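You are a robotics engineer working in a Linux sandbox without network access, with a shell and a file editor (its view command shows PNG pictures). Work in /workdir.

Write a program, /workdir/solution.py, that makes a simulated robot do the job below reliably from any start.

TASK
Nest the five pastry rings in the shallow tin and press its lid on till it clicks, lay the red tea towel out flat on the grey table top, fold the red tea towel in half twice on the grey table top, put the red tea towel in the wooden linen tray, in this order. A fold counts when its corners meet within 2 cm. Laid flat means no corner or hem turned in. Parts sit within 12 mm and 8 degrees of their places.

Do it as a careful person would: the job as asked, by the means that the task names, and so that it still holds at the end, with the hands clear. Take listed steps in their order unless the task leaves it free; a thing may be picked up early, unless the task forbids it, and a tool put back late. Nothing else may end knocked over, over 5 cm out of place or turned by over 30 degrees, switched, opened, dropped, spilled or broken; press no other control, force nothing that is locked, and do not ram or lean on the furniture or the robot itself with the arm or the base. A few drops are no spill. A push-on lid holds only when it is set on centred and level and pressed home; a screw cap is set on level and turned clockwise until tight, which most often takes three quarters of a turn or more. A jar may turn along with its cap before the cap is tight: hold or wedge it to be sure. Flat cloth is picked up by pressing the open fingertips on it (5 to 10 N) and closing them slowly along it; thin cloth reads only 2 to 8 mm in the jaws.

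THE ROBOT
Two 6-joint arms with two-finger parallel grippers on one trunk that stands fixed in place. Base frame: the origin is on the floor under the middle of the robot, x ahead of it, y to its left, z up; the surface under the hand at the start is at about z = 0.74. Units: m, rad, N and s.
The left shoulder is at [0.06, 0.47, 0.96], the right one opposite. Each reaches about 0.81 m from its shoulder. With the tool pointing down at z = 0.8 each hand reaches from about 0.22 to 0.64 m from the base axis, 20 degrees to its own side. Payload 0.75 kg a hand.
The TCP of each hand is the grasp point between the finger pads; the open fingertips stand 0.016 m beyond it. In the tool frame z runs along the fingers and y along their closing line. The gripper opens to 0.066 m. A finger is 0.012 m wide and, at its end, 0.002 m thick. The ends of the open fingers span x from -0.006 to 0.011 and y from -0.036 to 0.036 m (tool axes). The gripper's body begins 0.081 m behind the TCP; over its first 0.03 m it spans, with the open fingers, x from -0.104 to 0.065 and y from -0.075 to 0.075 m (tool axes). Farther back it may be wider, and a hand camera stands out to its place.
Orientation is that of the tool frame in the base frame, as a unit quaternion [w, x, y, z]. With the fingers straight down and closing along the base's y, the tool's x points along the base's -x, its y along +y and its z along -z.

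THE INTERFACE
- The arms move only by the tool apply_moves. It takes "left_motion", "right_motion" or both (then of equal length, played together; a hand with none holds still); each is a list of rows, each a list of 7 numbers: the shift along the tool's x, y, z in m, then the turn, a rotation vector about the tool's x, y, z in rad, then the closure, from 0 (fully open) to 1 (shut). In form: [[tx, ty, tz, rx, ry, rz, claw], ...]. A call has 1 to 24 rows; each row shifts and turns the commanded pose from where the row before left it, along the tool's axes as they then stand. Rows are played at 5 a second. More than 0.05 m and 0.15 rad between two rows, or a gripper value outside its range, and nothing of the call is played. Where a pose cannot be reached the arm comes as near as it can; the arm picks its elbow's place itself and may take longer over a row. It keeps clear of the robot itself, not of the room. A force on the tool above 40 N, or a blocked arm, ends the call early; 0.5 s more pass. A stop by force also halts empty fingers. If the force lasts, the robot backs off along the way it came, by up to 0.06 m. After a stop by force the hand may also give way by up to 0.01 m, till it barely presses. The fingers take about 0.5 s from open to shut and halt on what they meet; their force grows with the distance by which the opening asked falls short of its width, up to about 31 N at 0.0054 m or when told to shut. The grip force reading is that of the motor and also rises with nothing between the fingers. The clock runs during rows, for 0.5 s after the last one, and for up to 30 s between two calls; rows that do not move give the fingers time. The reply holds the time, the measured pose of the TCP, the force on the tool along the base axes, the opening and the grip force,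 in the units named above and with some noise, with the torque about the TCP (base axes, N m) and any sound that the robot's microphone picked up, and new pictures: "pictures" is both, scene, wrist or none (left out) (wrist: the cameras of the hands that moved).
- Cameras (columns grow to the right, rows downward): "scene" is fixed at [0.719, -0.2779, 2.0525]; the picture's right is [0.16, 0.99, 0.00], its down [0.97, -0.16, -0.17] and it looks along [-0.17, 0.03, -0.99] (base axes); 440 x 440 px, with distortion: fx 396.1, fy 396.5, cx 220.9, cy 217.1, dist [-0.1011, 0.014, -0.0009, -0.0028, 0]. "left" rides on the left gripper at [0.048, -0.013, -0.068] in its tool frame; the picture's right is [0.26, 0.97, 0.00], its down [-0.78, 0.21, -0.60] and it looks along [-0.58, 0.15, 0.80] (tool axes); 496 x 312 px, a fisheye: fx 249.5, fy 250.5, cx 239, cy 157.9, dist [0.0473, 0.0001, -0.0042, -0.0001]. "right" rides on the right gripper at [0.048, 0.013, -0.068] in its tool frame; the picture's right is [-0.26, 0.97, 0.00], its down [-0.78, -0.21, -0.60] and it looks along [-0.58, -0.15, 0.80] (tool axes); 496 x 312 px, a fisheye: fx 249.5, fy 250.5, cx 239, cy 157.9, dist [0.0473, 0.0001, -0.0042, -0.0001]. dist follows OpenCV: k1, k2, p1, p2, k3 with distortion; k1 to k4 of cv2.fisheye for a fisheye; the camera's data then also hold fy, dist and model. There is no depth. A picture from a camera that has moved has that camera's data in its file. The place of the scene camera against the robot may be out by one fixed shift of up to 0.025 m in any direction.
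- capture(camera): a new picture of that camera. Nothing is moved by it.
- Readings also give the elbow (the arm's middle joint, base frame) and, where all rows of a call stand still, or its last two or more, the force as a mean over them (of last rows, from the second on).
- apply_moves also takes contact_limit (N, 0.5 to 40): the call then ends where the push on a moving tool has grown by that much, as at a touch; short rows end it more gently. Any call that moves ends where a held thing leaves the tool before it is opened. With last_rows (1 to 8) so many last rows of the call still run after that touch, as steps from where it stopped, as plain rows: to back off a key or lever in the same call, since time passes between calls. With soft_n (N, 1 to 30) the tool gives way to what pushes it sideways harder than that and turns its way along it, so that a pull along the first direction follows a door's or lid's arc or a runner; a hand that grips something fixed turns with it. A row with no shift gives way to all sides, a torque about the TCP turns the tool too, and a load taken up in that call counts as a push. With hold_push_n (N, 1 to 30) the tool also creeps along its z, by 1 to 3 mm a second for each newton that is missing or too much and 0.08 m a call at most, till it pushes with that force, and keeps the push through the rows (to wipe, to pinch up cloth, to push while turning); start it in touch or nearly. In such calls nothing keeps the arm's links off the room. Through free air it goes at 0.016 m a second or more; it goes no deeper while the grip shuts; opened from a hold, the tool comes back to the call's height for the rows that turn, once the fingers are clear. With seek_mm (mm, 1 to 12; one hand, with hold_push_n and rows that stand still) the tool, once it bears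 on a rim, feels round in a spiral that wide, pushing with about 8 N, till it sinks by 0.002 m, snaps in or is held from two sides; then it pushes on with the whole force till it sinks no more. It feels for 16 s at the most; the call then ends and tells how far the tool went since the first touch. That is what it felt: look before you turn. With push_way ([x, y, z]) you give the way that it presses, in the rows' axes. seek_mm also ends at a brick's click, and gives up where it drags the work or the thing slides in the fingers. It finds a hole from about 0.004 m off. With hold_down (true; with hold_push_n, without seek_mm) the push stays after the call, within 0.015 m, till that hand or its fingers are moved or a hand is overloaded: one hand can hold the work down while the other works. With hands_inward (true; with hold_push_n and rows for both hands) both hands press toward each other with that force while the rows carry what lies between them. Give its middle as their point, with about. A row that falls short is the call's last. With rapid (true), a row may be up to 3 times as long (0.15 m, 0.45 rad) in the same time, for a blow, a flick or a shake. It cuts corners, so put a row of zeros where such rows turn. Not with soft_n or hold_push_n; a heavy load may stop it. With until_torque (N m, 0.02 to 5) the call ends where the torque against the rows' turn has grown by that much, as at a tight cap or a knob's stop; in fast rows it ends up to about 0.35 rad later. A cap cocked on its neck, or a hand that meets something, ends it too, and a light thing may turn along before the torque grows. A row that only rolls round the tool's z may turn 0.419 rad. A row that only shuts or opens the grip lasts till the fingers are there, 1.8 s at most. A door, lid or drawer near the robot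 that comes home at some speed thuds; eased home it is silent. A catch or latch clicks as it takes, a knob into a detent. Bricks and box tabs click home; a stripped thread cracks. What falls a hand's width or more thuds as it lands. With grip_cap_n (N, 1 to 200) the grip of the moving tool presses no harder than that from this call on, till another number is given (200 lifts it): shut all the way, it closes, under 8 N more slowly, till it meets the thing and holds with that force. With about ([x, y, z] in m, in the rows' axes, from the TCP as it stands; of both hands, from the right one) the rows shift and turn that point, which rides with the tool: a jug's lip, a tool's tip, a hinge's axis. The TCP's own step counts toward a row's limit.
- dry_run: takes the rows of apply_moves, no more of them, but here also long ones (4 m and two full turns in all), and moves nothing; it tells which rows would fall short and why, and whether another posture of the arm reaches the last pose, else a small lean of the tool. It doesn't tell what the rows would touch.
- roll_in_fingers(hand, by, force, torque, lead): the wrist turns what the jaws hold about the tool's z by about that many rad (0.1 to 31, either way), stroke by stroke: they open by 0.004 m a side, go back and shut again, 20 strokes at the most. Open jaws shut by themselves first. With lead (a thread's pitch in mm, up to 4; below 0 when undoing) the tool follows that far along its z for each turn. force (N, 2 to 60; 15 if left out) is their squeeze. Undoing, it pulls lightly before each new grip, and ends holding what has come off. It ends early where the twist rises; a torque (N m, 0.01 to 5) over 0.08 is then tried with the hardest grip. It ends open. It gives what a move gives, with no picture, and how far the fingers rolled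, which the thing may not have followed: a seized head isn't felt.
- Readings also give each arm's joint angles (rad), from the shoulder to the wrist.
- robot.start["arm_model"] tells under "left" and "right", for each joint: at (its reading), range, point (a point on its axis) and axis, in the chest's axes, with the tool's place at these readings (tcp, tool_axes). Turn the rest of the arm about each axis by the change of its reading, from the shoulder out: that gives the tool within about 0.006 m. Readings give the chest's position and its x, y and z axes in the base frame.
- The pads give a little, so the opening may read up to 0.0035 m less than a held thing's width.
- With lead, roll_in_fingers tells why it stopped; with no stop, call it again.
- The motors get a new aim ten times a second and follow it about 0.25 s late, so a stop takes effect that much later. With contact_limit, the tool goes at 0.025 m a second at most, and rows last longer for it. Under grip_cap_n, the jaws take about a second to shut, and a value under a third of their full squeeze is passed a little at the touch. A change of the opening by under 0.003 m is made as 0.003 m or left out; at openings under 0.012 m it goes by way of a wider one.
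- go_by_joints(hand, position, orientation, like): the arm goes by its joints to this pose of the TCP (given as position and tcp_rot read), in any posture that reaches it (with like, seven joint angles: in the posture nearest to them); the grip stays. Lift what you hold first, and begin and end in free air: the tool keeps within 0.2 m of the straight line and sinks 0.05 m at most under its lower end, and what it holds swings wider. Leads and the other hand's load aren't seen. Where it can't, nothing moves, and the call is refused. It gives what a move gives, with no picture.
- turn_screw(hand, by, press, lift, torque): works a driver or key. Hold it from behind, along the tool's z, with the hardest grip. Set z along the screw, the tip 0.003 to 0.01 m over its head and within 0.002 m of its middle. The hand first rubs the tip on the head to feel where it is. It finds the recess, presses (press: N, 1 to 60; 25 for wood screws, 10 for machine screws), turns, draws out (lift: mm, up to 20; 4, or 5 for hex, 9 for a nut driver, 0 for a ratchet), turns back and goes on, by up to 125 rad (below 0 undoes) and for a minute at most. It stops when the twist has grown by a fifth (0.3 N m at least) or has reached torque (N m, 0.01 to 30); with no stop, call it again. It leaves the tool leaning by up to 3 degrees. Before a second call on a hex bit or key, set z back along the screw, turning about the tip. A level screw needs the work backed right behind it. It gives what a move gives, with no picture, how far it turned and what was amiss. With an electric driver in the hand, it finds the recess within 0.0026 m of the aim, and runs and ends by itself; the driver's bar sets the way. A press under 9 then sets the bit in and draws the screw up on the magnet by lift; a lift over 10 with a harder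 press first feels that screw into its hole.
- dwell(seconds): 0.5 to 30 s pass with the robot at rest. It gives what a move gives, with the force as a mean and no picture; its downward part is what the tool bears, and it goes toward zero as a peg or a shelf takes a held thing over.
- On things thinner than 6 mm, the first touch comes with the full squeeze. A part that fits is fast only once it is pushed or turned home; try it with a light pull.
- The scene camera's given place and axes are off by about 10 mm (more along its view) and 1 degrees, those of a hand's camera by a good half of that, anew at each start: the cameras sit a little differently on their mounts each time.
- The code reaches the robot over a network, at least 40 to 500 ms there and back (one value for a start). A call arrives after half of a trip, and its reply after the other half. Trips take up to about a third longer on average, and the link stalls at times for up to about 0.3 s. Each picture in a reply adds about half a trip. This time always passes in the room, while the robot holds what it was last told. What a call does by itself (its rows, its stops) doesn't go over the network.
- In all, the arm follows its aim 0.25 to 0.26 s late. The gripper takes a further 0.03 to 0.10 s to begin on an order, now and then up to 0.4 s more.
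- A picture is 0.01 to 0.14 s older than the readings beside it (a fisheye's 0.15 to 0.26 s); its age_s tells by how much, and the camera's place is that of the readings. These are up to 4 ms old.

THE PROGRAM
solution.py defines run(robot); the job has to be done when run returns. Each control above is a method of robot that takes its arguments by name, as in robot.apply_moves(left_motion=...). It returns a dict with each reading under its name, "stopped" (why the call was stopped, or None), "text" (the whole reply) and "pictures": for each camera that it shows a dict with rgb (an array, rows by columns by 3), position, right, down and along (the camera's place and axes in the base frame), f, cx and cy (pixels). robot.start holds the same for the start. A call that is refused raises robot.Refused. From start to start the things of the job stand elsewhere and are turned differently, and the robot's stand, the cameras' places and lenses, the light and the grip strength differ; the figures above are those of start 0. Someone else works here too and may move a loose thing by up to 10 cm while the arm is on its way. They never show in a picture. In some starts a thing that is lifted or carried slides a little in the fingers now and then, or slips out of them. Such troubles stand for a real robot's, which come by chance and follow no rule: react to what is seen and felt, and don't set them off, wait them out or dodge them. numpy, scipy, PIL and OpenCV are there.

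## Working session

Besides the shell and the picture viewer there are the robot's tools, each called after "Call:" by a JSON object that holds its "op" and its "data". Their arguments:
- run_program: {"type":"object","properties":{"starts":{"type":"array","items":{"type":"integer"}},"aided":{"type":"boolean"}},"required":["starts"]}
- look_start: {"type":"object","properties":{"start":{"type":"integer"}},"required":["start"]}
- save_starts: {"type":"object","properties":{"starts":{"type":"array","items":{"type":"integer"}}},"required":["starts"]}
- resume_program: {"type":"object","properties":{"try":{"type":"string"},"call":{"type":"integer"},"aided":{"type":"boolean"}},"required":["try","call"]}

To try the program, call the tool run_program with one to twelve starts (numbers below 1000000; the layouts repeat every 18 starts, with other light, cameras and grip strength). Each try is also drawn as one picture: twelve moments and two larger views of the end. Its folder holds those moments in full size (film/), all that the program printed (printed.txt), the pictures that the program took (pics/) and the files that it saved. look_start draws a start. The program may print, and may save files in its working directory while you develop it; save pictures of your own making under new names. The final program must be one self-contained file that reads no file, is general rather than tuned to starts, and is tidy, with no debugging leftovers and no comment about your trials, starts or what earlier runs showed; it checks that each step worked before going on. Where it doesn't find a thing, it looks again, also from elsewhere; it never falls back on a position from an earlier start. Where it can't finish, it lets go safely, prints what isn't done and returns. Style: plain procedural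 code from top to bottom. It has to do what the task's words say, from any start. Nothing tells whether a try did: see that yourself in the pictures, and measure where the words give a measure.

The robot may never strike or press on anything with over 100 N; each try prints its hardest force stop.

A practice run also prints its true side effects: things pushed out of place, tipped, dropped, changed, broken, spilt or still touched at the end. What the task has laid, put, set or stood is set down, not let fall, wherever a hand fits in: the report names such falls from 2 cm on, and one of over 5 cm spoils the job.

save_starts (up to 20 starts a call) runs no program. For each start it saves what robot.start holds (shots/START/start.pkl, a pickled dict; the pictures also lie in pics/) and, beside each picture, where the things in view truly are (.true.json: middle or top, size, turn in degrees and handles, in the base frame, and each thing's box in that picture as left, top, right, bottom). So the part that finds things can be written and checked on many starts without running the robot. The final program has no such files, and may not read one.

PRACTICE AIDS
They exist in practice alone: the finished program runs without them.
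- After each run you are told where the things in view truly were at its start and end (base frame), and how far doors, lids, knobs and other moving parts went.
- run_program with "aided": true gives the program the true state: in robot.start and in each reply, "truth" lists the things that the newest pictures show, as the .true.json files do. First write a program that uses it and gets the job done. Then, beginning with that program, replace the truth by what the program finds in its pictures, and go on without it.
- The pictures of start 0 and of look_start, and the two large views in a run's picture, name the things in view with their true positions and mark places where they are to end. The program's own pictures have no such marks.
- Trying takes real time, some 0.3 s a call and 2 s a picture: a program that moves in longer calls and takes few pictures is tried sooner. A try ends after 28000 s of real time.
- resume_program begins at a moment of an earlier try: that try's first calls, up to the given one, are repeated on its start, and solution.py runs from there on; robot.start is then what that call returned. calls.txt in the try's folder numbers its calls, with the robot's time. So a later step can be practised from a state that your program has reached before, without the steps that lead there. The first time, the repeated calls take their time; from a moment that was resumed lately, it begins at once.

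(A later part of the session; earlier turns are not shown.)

View /workdir/v/a.png

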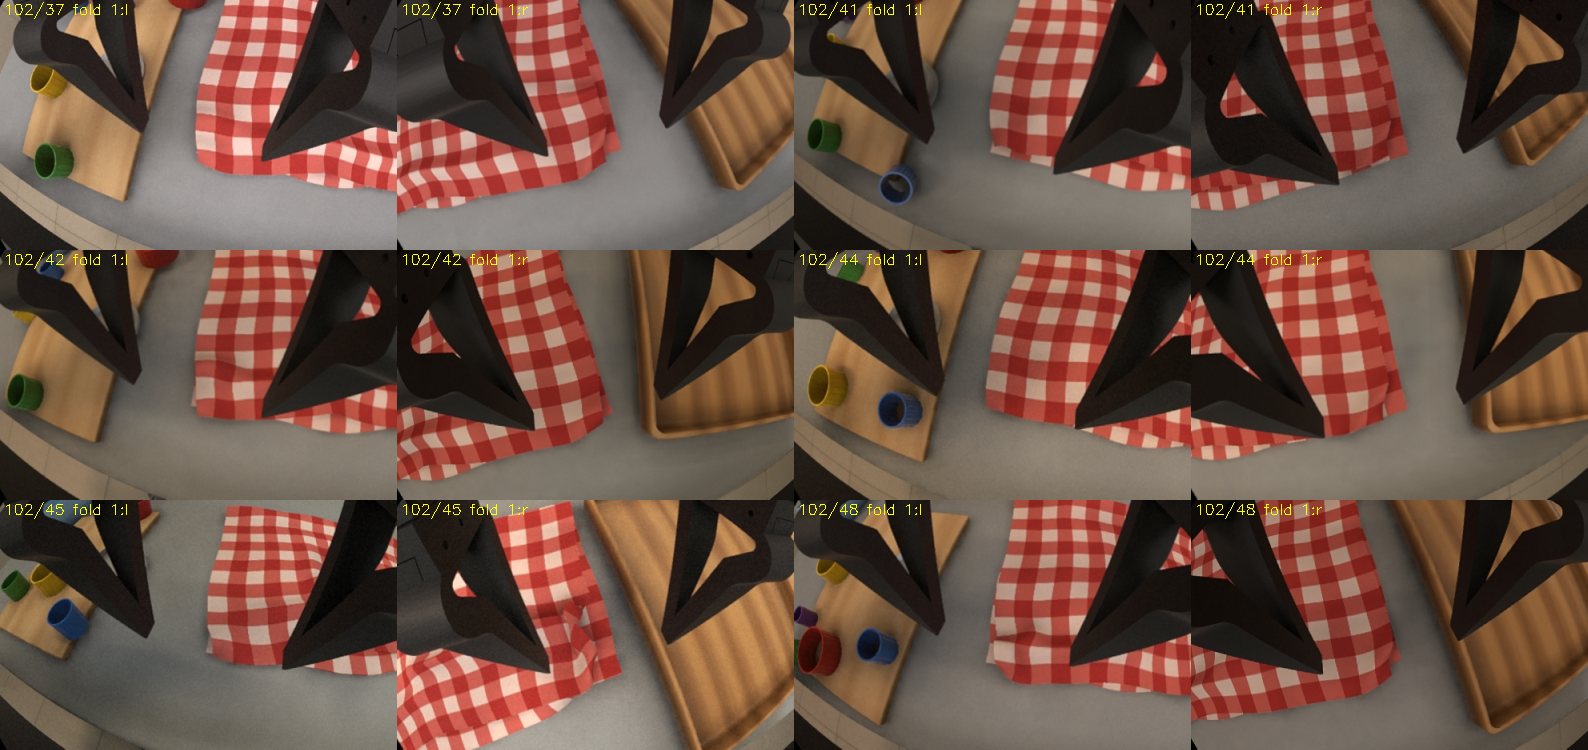

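```bash
cd /workdir && wc -l src/*.py exp/m2.py exp/e69.py exp/dev.py && cat exp/m2.py exp/e69.py
```

```text
   163 src/10_base.py
   185 src/20_motion.py
   113 src/30_camera.py
   141 src/40_calib.py
    67 src/45_table.py
   232 src/50_round.py
   472 src/60_nest.py
   334 src/70_cloth.py
   196 src/80_towel.py
   216 exp/m2.py
    12 exp/e69.py
   118 exp/dev.py
  2249 total
import traceback
def variant(base): return int(os.path.basename(os.getcwd())[:3]) - base
def keep(tag, views):
    for v in views: S['pics'].append(dict(v, clock=S['reading']['clock'], tag=tag))
def snap(tag, *hands): keep(tag, [look(h) for h in hands])
def stack(tag):
    c = pairs(tag)
    if c is not None: print('STACK', tag, 'A,B,C from D', ((c - c[3]) * 1000).round().astype(int).tolist()[:3], 'tips', ((tips('right') - c[3]) * 1000).round().astype(int).tolist(), 'spread', round(1000 * max(norm(a - b) for a in c for b in c)))
    return c
def seen(found): return {h: (f[0].round(4).tolist(), round(f[1]), round(float(f[2]), 2)) for h, f in found.items()}
def observe(point, ways=((90, 35), (0, -15)), h='right', distance=0.2):
    for yaw, tilt in ways:
        R = hand_axes(yaw, tilt)
        keep('observe', [look_from({h: (viewing(h, point, R, distance), R)})[h]])
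def see_corners(guesses, tag='corner'):
    views = look_from({h: overhead_pose(h, place + 0.02 * level(inward), 0.19, yaw) for h, (place, inward, yaw) in guesses.items()})
    keep(tag, views.values())
    return {h: corner_in(views[h], place, inward, place[2]) for h, (place, inward, _) in guesses.items()}
def scrape(poses, inward, width):
    steps = set_fingers(poses, inward, width, 7)
    pins = {h: fingertips(h, inward[h])[1] for h in poses}
    start, lead = dict(S['command']), {h: 0.003 * inward[h] for h in poses}
    widths, smooth = np.linspace(width, 0.012, 11), True
    for first in (1, 6):
        paths = {}
        for h in poses:
            step = np.clip(steps[h], 0.0, 0.005)
            paths[h] = [rocked((start[h][0] + lead[h] + inward[h] * (width - w) / 2, start[h][1]), inward[h],
                               step / (max(w, 0.016) + 0.002) - step / (width + 0.002)) for w in widths[first:first + 5]]
            paths[h].append((paths[h][-1][0] - 0.001 * UP, paths[h][-1][1]))
        if play(paths, {h: [claw_for(w) for w in widths[first - 1:first + 5]] for h in poses})['stopped']:
            smooth = False
            break
        for h in poses:
            lead[h] = lead[h] + 0.7 * ((pins[h] - fingertips(h, inward[h])[1]) @ inward[h]) * inward[h]
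    if smooth:
        work_jaws(poses, [0.0, 0.0])
        squeeze(poses)
    S['adrift'].clear()
    travel({h: [posed(tips(h) + 0.025 * UP, R)] for h, (p, R) in poses.items()}, speed=0.08)
    print('scraped', smooth, [(h, gap(h), S['reading'][h + '_grip_force']) for h in poses])
    return smooth and all(has_cloth(h) for h in poses)
def grip_corners(guesses, sides, tag):
    width = 0.054
    for _ in range(5):
        found = see_corners(guesses, tag)
        print('corners', tag, seen(found)); pairs(tag)
        guesses = {h: (at_height(tip, guesses[h][0][2]), *guesses[h][1:]) for h, (tip, _, _) in found.items()}
        too_near = {h: tip + 0.05 * level(way) for h, (tip, way, _) in found.items() if tip[0] < 0.232}
        if too_near:
            slide({h: (start, start + [0.255 - found[h][0][0], 0, 0]) for h, start in too_near.items()})
        elif scrape({h: pinching_pose(h, at_height(tip, CLOTH_TOP) + (width / 2 - 0.004) * level(way), way, sides[h])
                     for h, (tip, way, _) in found.items()}, {h: level(way) for h, (_, way, _) in found.items()}, width):
            depth = {h: float((tips(h) - tip) @ level(way)) for h, (tip, way, _) in found.items()}
            print('depth', tag, {h: round(1000 * d) for h, d in depth.items()})
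            return depth
        else:
            release()
    raise Trouble('a corner of the towel could not be pinched up')
def pinch_corners(corners, tag='flatten'):
    S['facing'] = {'left': 45, 'right': -45}
    return grip_corners({h: (corners[h], -45 * SIDE[h], 0) for h in HANDS}, {'left': 90, 'right': -90}, tag)
HALF_GRIP = 0.146
def draw_out_corners(corners):
    for h in ('right', 'left'):
        tip, inward, _ = see_corners({h: (corners[h], -45 * SIDE[h], 0)})[h]
        corners[h] = np.array([0.248, S['lane'] + 0.16 * SIDE[h], CLOTH_TOP])
        slide({h: (tip + 0.022 * level(inward), corners[h] + 0.022 * level(inward))})
        if h == 'right':
            move(h, *overhead_pose(h, corners[h], 0.19, 0))
def clear_lane():
    left = min(*slab_corners(S['board'])[:, 1], S['things']['tin'][0][1] - 0.036, 0.11)
    S['lane'] = left - 0.035 - TOWEL[1] / 2
    S['tray home'] = S['tray'] = find_tray()
    for _ in range(3):
        overlap = slab_corners(S['tray'])[:, 1].max() - (S['lane'] - TOWEL[1] / 2 - 0.04)
        if overlap < 0:
            return
        draw_tray(S['tray'], -overlap - 0.014)
        S['tray'] = find_tray()
    raise Trouble('the tray would not move aside')
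def first_fold(corners):
    depth = pinch_corners({'left': corners[0], 'right': corners[1]}, 'grip 1'); pairs('scraped 1'); mark('scraped 1')
    S['f1'] = depth
    return lay_first()
def lay_first(drag=0.04):
    x, y, half = 0.25, S['lane'], HALF_GRIP
    carry([(0.36, y, TABLE + 0.2, 0), (0.36, y, TABLE + 0.5, 0), (x + 0.01, y, TABLE + 0.5, 0), (x, y, TABLE + 0.485, 0)], half, rest=10)
    pairs('hang')
    carry([(x + 0.03, y, TABLE + 0.47, 0), (x + 0.05 + drag, y, TABLE + 0.46, 0)], half, speed=0.08)
    x += drag
    stroke = [(0.06, 0.456), (0.085, 0.438), (0.12, 0.405), (0.16, 0.363), (0.2, 0.322), (0.24, 0.282), (0.27, 0.252), (0.285, 0.242), (0.29, 0.237)]
    sweep([(x + ahead, y, TABLE + z, 0) for ahead, z in stroke], half)
    carry([(x + 0.22, y, TABLE + 0.21, 0), (x + 0.15, y, TABLE + 0.15, 0), (x + 0.1, y, TABLE + 0.1, 0)], half, speed=0.15, rest=2)
    snap('near 1', *HANDS); c = pairs('near'); mark('near 1')
    return finish_first()
def finish_first(height=0.026):
    c = pairs('near'); half = HALF_GRIP
    below = {'left': at_height(c[3], 0), 'right': at_height(c[2], 0)}
    across = unit(below['left'] - below['right']); ahead = np.cross(across, UP); middle = (below['left'] + below['right']) / 2 + 0.003 * across
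    inset = {'left': 0.045, 'right': 0.028}
    goals = {h: reaching(h, middle + SIDE[h] * half * across + inset[h] * ahead + (TABLE + height) * UP, heading(ahead) + S['facing'][h]) for h in HANDS}
    travel({h: [(p + [0.012, 0, 0.02], R)] for h, (p, R) in goals.items()}, speed=0.08, rest=1); snap('hover 1', *HANDS); pairs('hover')
    settle_both(goals, speed=0.06, rest=1)
    c = pairs('over'); print('tips from corners', ((tips('left') - c[3]) * 1000).round(), ((tips('right') - c[2]) * 1000).round())
    release()
    c = pairs('FOLD1'); mark('fold 1')
    print('fold 1 seen', seen(see_corners({'left': (at_height(c[3], CLOTH_TOP), -45, 0), 'right': (at_height(c[2], CLOTH_TOP), 45, 0)}, 'fold 1'))); pairs('fold 1')
    return c
def turn_on_table(middle, goal, turn, radius, halfway=105):
    ways = {h: [] for h in HANDS}
    for t in np.linspace(0, 1, 13):
        share = min(1.0, 1.2 * t)
        place = middle + t ** 2 * (goal - middle) + np.sin(np.pi * share) * np.array([0.01, -0.02, 0])
        across = halfway + (share - 0.5) * turn
        for h in HANDS:
            point = at_height(place, CLOTH_TOP) + SIDE[h] * (radius + min(0.002, 0.01 * t)) * level(across)
            ways[h].append(reaching(h, point, across - 100 + 20 * SIDE[h]))
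    print('turn slack', [min(round(float(slack(h, *p)), 2) for p in w) for h, w in ways.items()])
    fly_both({h: (way[0][0] + 0.04 * UP, way[0][1]) for h, way in ways.items()}, 0.81, claw=1)
    aims = bear_down({h: way[0] for h, way in ways.items()}, 5)
    travel({h: [(p + aims[h] - way[0][0], R) for p, R in way[1:]] for h, way in ways.items()}, speed=0.08)
    travel({h: [(tool(h)[0] + 0.04 * UP, tool(h)[1])] for h in HANDS})
def turn_half(c):
    ahead = heading(c[3] - c[2]) - 90
    middle = at_height((c[2] + c[3]) / 2 + 0.12 * level(ahead), CLOTH_TOP)
    goal = np.array([0.39, min(S['lane'] + 0.06, -0.1), CLOTH_TOP])
    turn_on_table(middle, goal, 100 - ahead, 0.105)
    c = pairs('turned'); mark('turned')
    return c
def grab_far(c):
    ahead = heading(c[2] - c[3])
    guess = {'right': at_height(c[2], CLOTH_TOP), 'left': at_height(c[2], CLOTH_TOP + 0.008) + 0.24 * level(ahead + 90)}
    depth = grip_corners({h: (guess[h], ahead - 135 * SIDE[h], -30) for h in HANDS}, {'left': 90, 'right': 90}, 'grip 2')
    c = pairs('scraped 2')
    print('tails', ((c[1] - tips('right')) * 1000).round(), ((c[2] - tips('right')) * 1000).round())
    S['facing'] = {'left': -45, 'right': -135}
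    middle, half = (tips('left') + tips('right')) / 2, norm((tips('left') - tips('right'))[:2]) / 2 + 0.002
    ahead = heading(tips('left') - tips('right')) - 90
    S['f2'] = half, depth, ahead
    carry([(*(middle + 0.02 * level(ahead))[:2], TABLE + 0.165, ahead)], half, speed=0.15, rest=1)
    snap('drawn out', *HANDS); pairs('drawn out'); mark('drawn out')
def flip(lean=(25, 45), height=0.027, width=0.03, over=0.004):
    half, depth, ahead = S['f2']; lean = dict(zip(HANDS, lean))
    c = pairs('before flip')
    u, v = level(ahead), level(ahead + 90)
    corner = at_height((c[0] + c[3]) / 2, TABLE + height) - over * u
    end = {'right': corner + depth['right'] * level(ahead + 45)}
    end['left'] = end['right'] + 2 * half * v
    ways = {}
    for h in HANDS:
        start = tips(h); ways[h] = []
        for t, z in ((0.3, 0.145), (0.55, 0.12), (0.78, 0.08), (0.92, 0.05), (1.0, height)):
            p = at_height(start + t * (end[h] - start), TABLE + z)
            upright = reaching(h, p, ahead + S['facing'][h] - 90 * SIDE[h] * t)
            ways[h].append(posed(p, between(upright, leaning(p, ahead + S['facing'][h] - 90 * SIDE[h] * t, ahead - 45 * SIDE[h], lean[h]), min(1, 1.3 * t))[1]))
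        print(h, 'slack', [round(float(slack(h, *pose)), 2) for pose in ways[h]])
    travel({h: w[:4] for h, w in ways.items()}, speed=0.12, rest=1); snap('hover 2', *HANDS); pairs('hover 2'); mark('hover 2')
    settle_both({h: w[4] for h, w in ways.items()}, speed=0.06, rest=1)
    stack('over'); mark('over 2')
    held = {h: tips(h) for h in HANDS}
    work_jaws(HANDS, [width] * 4)
    out = {h: level(ahead + 125 * SIDE[h]) for h in HANDS}
    travel({h: [(tool(h)[0] + 0.025 * out[h] + 0.014 * UP, tool(h)[1]), (tool(h)[0] + 0.03 * out[h] + 0.07 * UP, tool(h)[1])] for h in HANDS}, speed=0.08)
    stack('released'); mark('released')
    S['ears'] = {h: (held[h] - depth[h] * level(ahead - 45 * SIDE[h]), ahead - 45 * SIDE[h]) for h in HANDS}
def comb(ears, heights={'left': 0.022, 'right': 0.013}, start=0.055, end=0.014, force=4):
    ways = {h: [pinching_pose(h, at_height(corner + d * level(inward), TABLE + z), inward, 90 * SIDE[h]) for d, z in ((start, heights[h]), (end, heights[h]), (end, 0.006))] for h, (corner, inward) in ears.items()}
    fly_both({h: (way[0][0] + 0.03 * UP, way[0][1]) for h, way in ways.items()}, 0.81, claw=1)
    settle_both({h: way[0] for h, way in ways.items()}, within=0.002)
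    travel({h: [way[1]] for h, way in ways.items()}, speed=0.06)
    bear_down({h: way[2] for h, way in ways.items()}, force); stack('pressed')
    travel({h: [(tool(h)[0] + 0.05 * UP, tool(h)[1])] for h in ways})
def find_stack(guess, spine, tag='stack'):
    views = table_views([(*guess[:2], 20)], 0.3); keep(tag, views)
    outline = towel_outline(chart(views, guess - 0.2, guess + 0.2, TABLE + 0.008, 0.002))
    (x, y), size, angle = cv2.minAreaRect((1000 * outline[:, :2]).astype(np.float32))
    quarter = round((spine - angle) / 90)
    size = np.array(size)[::-1 if quarter % 2 else 1] / 1000
    print('stack', round(x), round(y), size, angle + 90 * quarter)
    return np.array([x / 1000, y / 1000, CLOTH_TOP]), angle + 90 * quarter, size
def neaten():
    comb({'right': S['ears']['right']})
    corner, inward = S['ears']['right']
    print('fold 2 seen', seen(see_corners({'right': (at_height(corner, CLOTH_TOP), inward, 0)}, 'fold 2')))
    stack('FOLD2'); mark('fold 2')
def face_tray():
    corner, inward = S['ears']['right']; ahead = inward - 45
    rest_hand('left')
    middle, spine, size = find_stack(corner + 0.085 * level(ahead) + 0.125 * level(ahead + 90), ahead)
    S['tray yaw'] = yaw = (S['tray home'][1] + 90) % 180 - 90
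    turn = yaw - 90 - spine
    S['spun'] = goal = np.array([0.41, min(S['lane'] + 0.05, -0.11), CLOTH_TOP])
    turn_on_table(middle, goal, turn, 0.095, spine + 130 + turn / 2)
    stack('spun'); rest_hand('left'); mark('spun')
    for _ in range(3):
        astray = S['tray home'][0][1] - S['tray'][0][1]
        if abs(astray) < 0.015: break
        draw_tray(S['tray'], astray)
        S['tray'] = find_tray()
    mark('tray home')
def to_tray(lift=0.1, width=0.058):
    h, yaw = 'right', (S['tray'][1] + 90) % 180 - 90
    middle, spine, size = find_stack(S['spun'], yaw - 90)
    inward = spine + 180
    scrape({h: pinching_pose(h, middle + (size[0] / 2 + 0.004 - width / 2) * level(spine), inward, -90)}, {h: level(inward)}, width)
    stack('gripped'); mark('gripped')
    back = level(yaw + 90)
    start, end = tips(h), at_height(S['tray'][0] - 0.052 * back, TABLE + 0.022)
    way = [at_height(start + t * (end - start), TABLE + z) for t, z in ((0.06, lift), (0.45, lift), (0.82, 0.9 * lift), (0.95, 0.045), (1.0, 0.022))]
    travel({h: [reaching(h, p, yaw) for p in way]}, speed=0.1)
    work_jaws([h], [0.05] * 4)
    travel({h: [(tool(h)[0] + 0.08 * UP, tool(h)[1])]}, speed=0.1)
    c = stack('TRAY'); mark('in tray')
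    keep('tray', table_views([(*S['tray'][0][:2], 0)], 0.3))
    keep('tray corner', table_views([(*(c.mean(0) + [0.02, -0.02, 0])[:2], 0)], 0.19)); pairs('tray')
def run(robot):
    prepare(robot); S['limit'] = 520; S['pics'] = []
    try:
        skip_rings(); rest_hand('left'); clear_lane()
        corners = spread_towel(); mark('flat')
        c = first_fold(corners)
        grab_far(turn_half(c))
        flip(); neaten(); face_tray(); to_tray()
        print('DONE')
    except Exception:
        print(traceback.format_exc()[-600:])
    save(); savelog()
```

```bash
cd /workdir && cat src/10_base.py src/20_motion.py src/30_camera.py
```

```text
"""Nest the pastry rings in the tin, press its lid on, then spread, fold and put away the tea towel."""
import cv2
import numpy as np
from scipy import ndimage, sparse
from scipy.linalg import block_diag
from scipy.optimize import least_squares, minimize
from scipy.sparse.csgraph import connected_components
from scipy.spatial import cKDTree
from scipy.spatial.transform import Rotation

HANDS = ('left', 'right')
SIDE = {'left': 1.0, 'right': -1.0}
UP = np.array([0.0, 0.0, 1.0])
JAW = 0.066                 # widest opening
TIP = 0.016                 # fingertips beyond the TCP
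FINGER = [(0.016, -0.002, 0.009, 0.002), (-0.010, -0.008, 0.012, 0.011), (-0.035, -0.014, 0.016, 0.025),
          (-0.055, -0.020, 0.020, 0.050), (-0.068, -0.030, 0.005, 0.050)]   # sections: z, least x, most x, thickness
GRIPPER = np.array([[x, side * y, -0.081] for x, y in ((0.072, 0.04), (0.02, 0.078), (-0.045, 0.05)) for side in (-1, 1)])
TRUNK = np.array([0.162, 0.91])     # front and top of the platform that the arms stand on
UPPER_ARM = np.array([0.05955, 0.0, 0.3])
FOREARM = 0.3
WRIST = 0.1998
JOINT_LOW = np.array([-2.9, -1.7, 0.25, -2.9, 0.25, -2.9])
JOINT_HIGH = np.array([2.9, 1.195, 3.0, 2.9, 2.15, 2.9])
MID_POSTURE = np.array([0.7, 0.4, 1.4, 0.0, 1.4, 0.7])

S = {}                      # what is known about the robot and the table right now


class Trouble(Exception):
    """A step could not be done."""


# ---------------------------------------------------------------- geometry

def unit(v):
    v = np.asarray(v, float)
    return v / np.maximum(np.linalg.norm(v, axis=-1, keepdims=True), 1e-12)


def norm(v):
    return np.linalg.norm(v, axis=-1)


def rot(v):
    return cv2.Rodrigues(np.asarray(v, float))[0]


def rotvec(R):
    return Rotation.from_matrix(R).as_rotvec()


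def rot_z(a):
    c, s = np.cos(a), np.sin(a)
    return np.array([[c, -s, 0], [s, c, 0], [0, 0, 1.0]])


def rot_y(a):
    c, s = np.cos(a), np.sin(a)
    return np.array([[c, 0, s], [0, 1.0, 0], [-s, 0, c]])


def swing(a, b):
    """The smallest turn that takes direction a to direction b."""
    axis = np.cross(a, b)
    return rot(unit(axis) * np.arctan2(norm(axis), np.dot(a, b)))


def degrees_between(a, b):
    return np.degrees(np.arccos(np.clip(unit(a) @ unit(b), -1, 1)))


def heading(v):
    return np.degrees(np.arctan2(v[1], v[0]))


def level(degrees):
    """The level direction with this heading."""
    return np.array([np.cos(np.radians(degrees)), np.sin(np.radians(degrees)), 0.0])


def at_height(p, z):
    return np.array([p[0], p[1], z])


def hand_axes(yaw=0.0, tilt=0.0, roll=0.0):
    """Fingers down and camera facing heading yaw; tilt swings the fingertips forward (degrees)."""
    return rot_z(np.radians(yaw)) @ rot_y(-np.radians(tilt)) @ rot([np.radians(roll), 0, 0]) @ np.diag([-1.0, 1.0, -1.0])


# ---------------------------------------------------------------- arm model

def shoulder(h):
    return np.array([0.06, 0.47 * SIDE[h], 0.96])


def forward(h, q):
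    """Tool pose of the ideal arm at joint angles q."""
    s = -SIDE[h]
    upper = rot_z(s * q[0]) @ rot_y(q[1])
    fore = upper @ rot_y(q[2])
    R = fore @ rot_z(s * q[3]) @ rot_y(q[4]) @ rot_z(s * q[5])
    return shoulder(h) + upper @ UPPER_ARM + FOREARM * fore[:, 2] + WRIST * R[:, 2], R


def inverse(h, p, R):
    """Joint angles of the ideal arm, elbow up; the arm is stretched toward a pose that is too far."""
    s = -SIDE[h]
    w = p - WRIST * R[:, 2] - shoulder(h)
    turn = np.arctan2(w[1], w[0])
    length, crook = norm(UPPER_ARM), np.arctan2(UPPER_ARM[0], UPPER_ARM[2])
    bend = np.arccos(np.clip((w @ w - length ** 2 - FOREARM ** 2) / (2 * length * FOREARM), -1, 1))
    lean = np.arctan2(np.hypot(w[0], w[1]), w[2]) - np.arctan2(FOREARM * np.sin(bend), length + FOREARM * np.cos(bend))
    M = (rot_z(turn) @ rot_y(lean + bend)).T @ R
    return np.array([s * turn, lean - crook, bend + crook, s * np.arctan2(M[1, 2], M[0, 2]),
                     np.arccos(np.clip(M[2, 2], -1, 1)), s * np.arctan2(M[2, 1], -M[2, 0])])


def true_tool(h, q, errors):
    """Tool pose at read joint angles q. errors: joint zeros, camera mount, arm base, joint gains (6 each)."""
    p, R = forward(h, q + errors[:6] + errors[18:24] * (q - MID_POSTURE))
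    B = rot(errors[15:18])
    return shoulder(h) + errors[12:15] + B @ (p - shoulder(h)), B @ R


def true_camera(h, q, errors):
    p, R = true_tool(h, q, errors)
    place, axes = S['mount'][h]
    return p + R @ (place + errors[6:9]), R @ rot(errors[9:12]) @ axes


def joints_for(h, p, R):
    """The joint readings at which the tool truly has this pose."""
    e = S['errors'][h]
    B = rot(e[15:18])
    q = inverse(h, shoulder(h) + B.T @ (p - shoulder(h) - e[12:15]), B.T @ R)
    return (q - e[:6] + e[18:24] * MID_POSTURE) / (1 + e[18:24])


def slack(h, p, R):
    """How far the joints stay from their ends (rad) and the gripper from the trunk (0.1 m); below 0 is out of reach."""
    q = joints_for(h, p, R)
    p, R = forward(h, q)
    body = p + GRIPPER @ R.T
    return min(np.min(q - JOINT_LOW), np.min(JOINT_HIGH - q), 10 * np.min(np.max(body[:, ::2] - TRUNK, axis=1)))


def read_pose(h):
    w, x, y, z = S['reading'][h + '_tcp_rot']
    return np.array(S['reading'][h + '_position'], float), Rotation.from_quat([x, y, z, w]).as_matrix()


def read_joints(h):
    return inverse(h, *read_pose(h))


def tool(h):
    """Where the tool truly is."""
    return true_tool(h, read_joints(h), S['errors'][h])


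def gap(h):
    return S['reading'][h + '_finger_gap']


# ---------------------------------------------------------------- moving

def call(control, **arguments):
    reply = getattr(S['robot'], control)(**arguments)
    S['reading'] = {**S['reading'], **reply}
    S['heard'] += str(reply.get('heard') or '')
    return reply


def play(paths, claws=None, pictures=None, **options):
    """Send the hands through lists of commanded poses, one pose a row. Returns the last reply."""
    count = len(next(iter(paths.values())))
    for first in range(0, count, 24):
        motions = {}
        for h, poses in paths.items():
            rows = []
            for k in range(first, min(first + 24, count)):
                (p0, R0), (p, R) = S['command'][h], poses[k]
                if claws and h in claws:
                    S['claw'][h] = float(np.clip(claws[h][k], 0, 1))
                rows.append([float(v) for v in (*(R0.T @ (p - p0)), *rotvec(R0.T @ R), S['claw'][h])])
                S['command'][h] = (p, R)
            motions[h + '_motion'] = rows
        if pictures and first + 24 >= count:
            options['pictures'] = pictures
        reply = call('apply_moves', **motions, **options)
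        if reply['stopped'] or 'out of reach' in reply['text']:
            print('a move fell short:', reply['stopped'] or [reply[k] for k in reply if 'out of reach' in k])
            for h in paths:
                S['command'][h] = read_pose(h)
                S['adrift'].add(h)
            break
    return reply


def between(a, b, t):
    return a[0] + t * (b[0] - a[0]), a[1] @ rot(t * rotvec(a[1].T @ b[1]))


def eased(courses, speed, spin=0.6):
    """Rows along routes of commanded poses, with a soft start and end so that the arm does not overshoot."""
    cost = np.max([[max(norm(b[0] - a[0]) / speed, norm(rotvec(a[1].T @ b[1])) / spin, 1e-6)
                    for a, b in zip(route, route[1:])] for route in courses.values()], axis=0)
    marks = np.r_[0, np.cumsum(cost)] / 0.2
    for count in range(1, 400):
        k = np.arange(count)
        pace = np.minimum(1.0, np.minimum((k + 1) / 2.5, ((count - k) / 4.0) ** 1.5))
        if pace.sum() >= marks[-1]:
            break
    places = np.interp(np.cumsum(pace) / pace.sum() * marks[-1], marks, np.arange(len(marks)))
    index = np.minimum(places.astype(int), len(cost) - 1)
    return {h: [between(route[i], route[i + 1], t - i) for i, t in zip(index, places)] for h, route in courses.items()}


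def friction_lead(h, q, ways):
    """How far the command must lie beyond q for the joints to get there, moving these ways (-1 to 1)."""
    load = 1.0 + 2.6 * np.sin(q[1]) + 1.0 * np.sin(q[1] + q[2])
    rising = np.array([-0.006, -0.008 * load, -0.008, -0.006, -0.007, -0.006])
    sinking = np.array([0.006, 0.007, 0.012, 0.006, 0.007, 0.006])
    share = (np.clip(ways, -1, 1) + 1) / 2
    learned = S['lead'][h]
    return (1 - share) * (rising + learned[0]) + share * (sinking + learned[1])


def travel(ways, speed=0.22, claws=None, rest=0, **options):
    """Take the hands through lists of true poses (of equal length)."""
    courses, ends = {}, {}
    for h, poses in ways.items():
        before, last = read_joints(h), tool(h)
        courses[h] = [S['command'][h]]
        for pose in poses:
            q = joints_for(h, *pose)
            share = min(1.0, 0.03 / max(norm(pose[0] - last[0]), 0.2 * norm(rotvec(last[1].T @ pose[1])), 1e-6))
            near = before if share == 1.0 else joints_for(h, *between(pose, last, share))
            way = np.clip((q - near) / 0.0012, -1, 1)
            courses[h].append(forward(h, q + friction_lead(h, q, way)))
            before, last = q, pose
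        ends[h] = (q, way)
    paths = {h: path + path[-1:] * rest for h, path in eased(courses, speed).items()}
    count = len(next(iter(paths.values())))
    reply = play(paths, {h: [c] * count for h, c in (claws or {}).items()}, **options)
    S['last aim'] = ends
    return reply


def move(h, p, R, claw=None, **options):
    return travel({h: [(np.asarray(p, float), R)]}, claws=None if claw is None else {h: claw}, **options)


def learn_friction(h):
    """Take what the last move through free air left over into the lead of later ones."""
    q, way = S['last aim'][h]
    miss = np.clip(q - read_joints(h), -0.012, 0.012) * (np.abs(way) > 0.9)
    S['lead'][h] += np.array([np.where(way < 0, 0.7, 0.3), np.where(way > 0, 0.7, 0.3)]) * miss
    S['lead'][h] = np.clip(S['lead'][h], -0.025, 0.025)


def settle_both(poses, within=0.0015, tries=2, **options):
    """Move one or both hands through free air, then take up what the joints' friction has left over."""
    for _ in range(tries):
        reply = travel({h: [pose] for h, pose in poses.items()}, **{'speed': 0.1, **options})
        for h in poses:
            learn_friction(h)
        if all(norm(tool(h)[0] - p) < within for h, (p, R) in poses.items()):
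            break
    return reply


def settle(h, p, R, within=0.0008, tries=3, **options):
    return settle_both({h: (p, R)}, within, tries, **options)


def resync(h):
    """Bring the robot's aim and ours together again after a move that fell short."""
    p, R = read_pose(h)
    x, y, z, w = Rotation.from_matrix(R).as_quat()
    try:
        call('go_by_joints', hand=h, position=p.tolist(), orientation=[w, x, y, z])
    except S['robot'].Refused:
        pass
    S['command'][h] = (p, R)
    S['adrift'].discard(h)


def raised(pose, height):
    return at_height(pose[0], max(pose[0][2], height)), pose[1]


def routes(starts, goals):
    """Poses from start to goal for each hand, straight in the joints so that none passes its end, and without a dip."""
    ends = {h: (joints_for(h, *starts[h]), joints_for(h, *goals[h])) for h in goals}
    steps = np.linspace(0, 1, int(max(np.abs(b - a).max() for a, b in ends.values()) / 0.15) + 2)[1:]
    return {h: [raised(true_tool(h, a + t * (b - a), S['errors'][h]), min(starts[h][0][2], goals[h][0][2])) for t in steps]
            for h, (a, b) in ends.items()}


def fly_both(goals, height, claw=None, **options):
    """One or both hands go up to a safe height, across, and down to their goals."""
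    for h in S['adrift'] & set(goals):
        resync(h)
    starts = {h: raised(tool(h), height) for h in goals}
    across = routes(starts, {h: raised(goal, height) for h, goal in goals.items()})
    up = int(any(starts[h][0][2] > tool(h)[0][2] + 0.003 for h in goals))
    down = int(any(p[2] < height for p, _ in goals.values()))
    return travel({h: [starts[h]] * up + across[h] + [goals[h]] * down for h in goals},
                  claws=None if claw is None else {h: claw for h in goals}, **options)


def fly(h, goal, height, claw=None, **options):
    return fly_both({h: goal}, height, claw, **options)


def handiest(h, choices, hindrance=None):
    """Of choices (cost, pose, more places to be reached with its axes), the pose that suits the arm best."""
    best = (np.inf, None)
    for cost, (p, R), places in sorted(choices, key=lambda choice: choice[0]):
        if cost >= best[0]:
            break
        room = min(slack(h, place, R) for place in (p, *places))
        cost += 15 * max(0.0, 0.14 - room) + 50 * max(0.0, 0.04 - room)
        if cost < best[0] and room > 0:
            best = min(best, (cost + (hindrance(p, R) if hindrance else 0), (p, R)), key=lambda choice: choice[0])
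    if best[1] is None:
        raise Trouble('a place is out of reach')
    return best[1]


def claw_for(width):
    return 1 - min(width, JAW) / JAW


def jaws(widths, rows=3, **options):
    """Open or shut the fingers gradually while the hands stay."""
    claws = {h: list(np.linspace(S['claw'][h], claw_for(w), rows + 1)[1:]) + [claw_for(w)] for h, w in widths.items()}
    return play({h: [S['command'][h]] * (rows + 1) for h in widths}, claws, **options)


def begin(robot):
    S.update(robot=robot, reading=dict(robot.start), adrift=set(), heard='', held=None, things={})
    S['command'] = {h: read_pose(h) for h in HANDS}
    S['claw'] = {h: claw_for(gap(h)) for h in HANDS}
    S['errors'] = {h: np.zeros(24) for h in HANDS}
    S['lead'] = {h: np.zeros((2, 6)) for h in HANDS}


# ---------------------------------------------------------------- hand cameras

def camera_axes(picture):
    return Rotation.from_matrix(np.array([picture['right'], picture['down'], picture['along']], float).T).as_matrix()


def bearings(view, uv):
    """Directions, in the camera's axes, of pixels of a fisheye picture."""
    k = view['dist']
    x, y = (uv[..., 0] - view['cx']) / view['f'], (uv[..., 1] - view['cy']) / view['fy']
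    r = np.maximum(np.hypot(x, y), 1e-9)
    angle = r
    for _ in range(5):
        a = angle * angle
        angle = r / (1 + a * (k[0] + a * (k[1] + a * (k[2] + a * k[3]))))
    return np.stack([np.sin(angle) * x / r, np.sin(angle) * y / r, np.cos(angle)], -1)


def project(view, points):
    """Pixels of points given in the base frame."""
    k = view['dist']
    c = (points - view['place']) @ view['axes']
    r = np.maximum(np.hypot(c[..., 0], c[..., 1]), 1e-9)
    angle = np.minimum(np.arctan2(r, c[..., 2]), 1.6)
    a = angle * angle
    scale = angle * (1 + a * (k[0] + a * (k[1] + a * (k[2] + a * k[3])))) / r
    return np.stack([view['f'] * scale * c[..., 0] + view['cx'], view['fy'] * scale * c[..., 1] + view['cy']], -1)


def on_plane(view, uv, z):
    """Where the rays of these pixels meet the level plane at height z."""
    d = bearings(view, np.asarray(uv, float)) @ view['axes'].T
    return view['place'] + d * ((z - view['place'][2]) / np.minimum(d[..., 2], -1e-3))[..., None]


def sample(image, uv, outside=0):
    """Values of an image at pixels, interpolated."""
    flat = np.asarray(uv, np.float32).reshape(-1, 2)
    padded = np.resize(flat, ((len(flat) + 511) // 512, 512, 2))
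    values = cv2.remap(image, padded, None, cv2.INTER_LINEAR, borderValue=(outside,) * 3)
    return values.reshape(-1, *image.shape[2:])[:len(flat)].reshape(uv.shape[:-1] + image.shape[2:])


def place_view(view):
    """Put a picture where its camera truly was."""
    h = view['hand']
    place, axes = S['mount'][h]
    R = camera_axes(view) @ axes.T
    view['q'] = inverse(h, view['position'] - R @ place, R)
    view['place'], view['axes'] = true_camera(h, view['q'], S['errors'][h])
    view['tool'] = true_tool(h, view['q'], S['errors'][h])
    return view


def raw_view(h, reply):
    if h not in reply.get('pictures', {}):
        reply = call('capture', camera=h)
    return dict(reply['pictures'][h], hand=h, read=read_pose(h), gap=gap(h))


def tint(rgb):
    """Red and blue of each pixel against its green, as logarithms."""
    rgb = cv2.GaussianBlur(rgb.astype(np.float32), (0, 0), 0.7) + 6
    return np.log(rgb[..., [0, 2]] / rgb[..., 1:2])


def table_tint(views):
    """The tint of the grey table top: the commonest one near neutral."""
    tints = np.concatenate([tint(v['rgb'])[::4, ::4][v['rgb'][::4, ::4, 1] > 60] for v in views])
    middle = np.array([0.05, -0.05])
    for radius in (0.2, 0.15, 0.1, 0.07, 0.05, 0.05, 0.04, 0.04):
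        middle = np.median(tints[norm(tints - middle) < radius], axis=0)
    return middle.astype(np.float32)


def disc(radius):
    return cv2.getStructuringElement(cv2.MORPH_ELLIPSE, (2 * radius + 1,) * 2)


def plane(low, high, z, step):
    """A grid of points on a level plane; rows run along x."""
    x, y = np.meshgrid(np.arange(low[0], high[0], step), np.arange(low[1], high[1], step), indexing='ij')
    return np.stack([x, y, np.full_like(x, z)], -1)


def finger_points(width, side, sections=FINGER):
    """Points on one finger, in the tool's axes, with the jaws this wide open."""
    return np.array([[x, side * (width / 2 + y), z] for z, back, front, thick in sections
                     for x in np.linspace(back, front, 3) for y in np.linspace(0, thick, 3)])


def cover(view, points, free):
    """Mark the pixels behind a convex body as not free."""
    cv2.fillConvexPoly(free, cv2.convexHull(np.round(project(view, points)).astype(np.int32)), 0)


def develop(view):
    """Add to a placed picture its tints, its shades and the pixels that the fingers leave free."""
    free = np.ones(view['rgb'].shape[:2], np.float32)
    for side in (-1, 1):
        cover(view, view['tool'][0] + finger_points(view['gap'], side) @ view['tool'][1].T, free)
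    rows, columns = np.indices(free.shape)
    free[np.hypot(columns - view['cx'], rows - view['cy']) > 1.1 * view['f']] = 0
    view['free'] = cv2.erode(free, disc(2), borderValue=0)
    view['tint'] = tint(view['rgb']) - S['grey'][view['hand']]
    view['shade'] = np.log(cv2.GaussianBlur(view['rgb'].astype(np.float32), (0, 0), 0.8) + 25)
    return view


def look(h, reply=None):
    return develop(place_view(raw_view(h, reply or {})))
```

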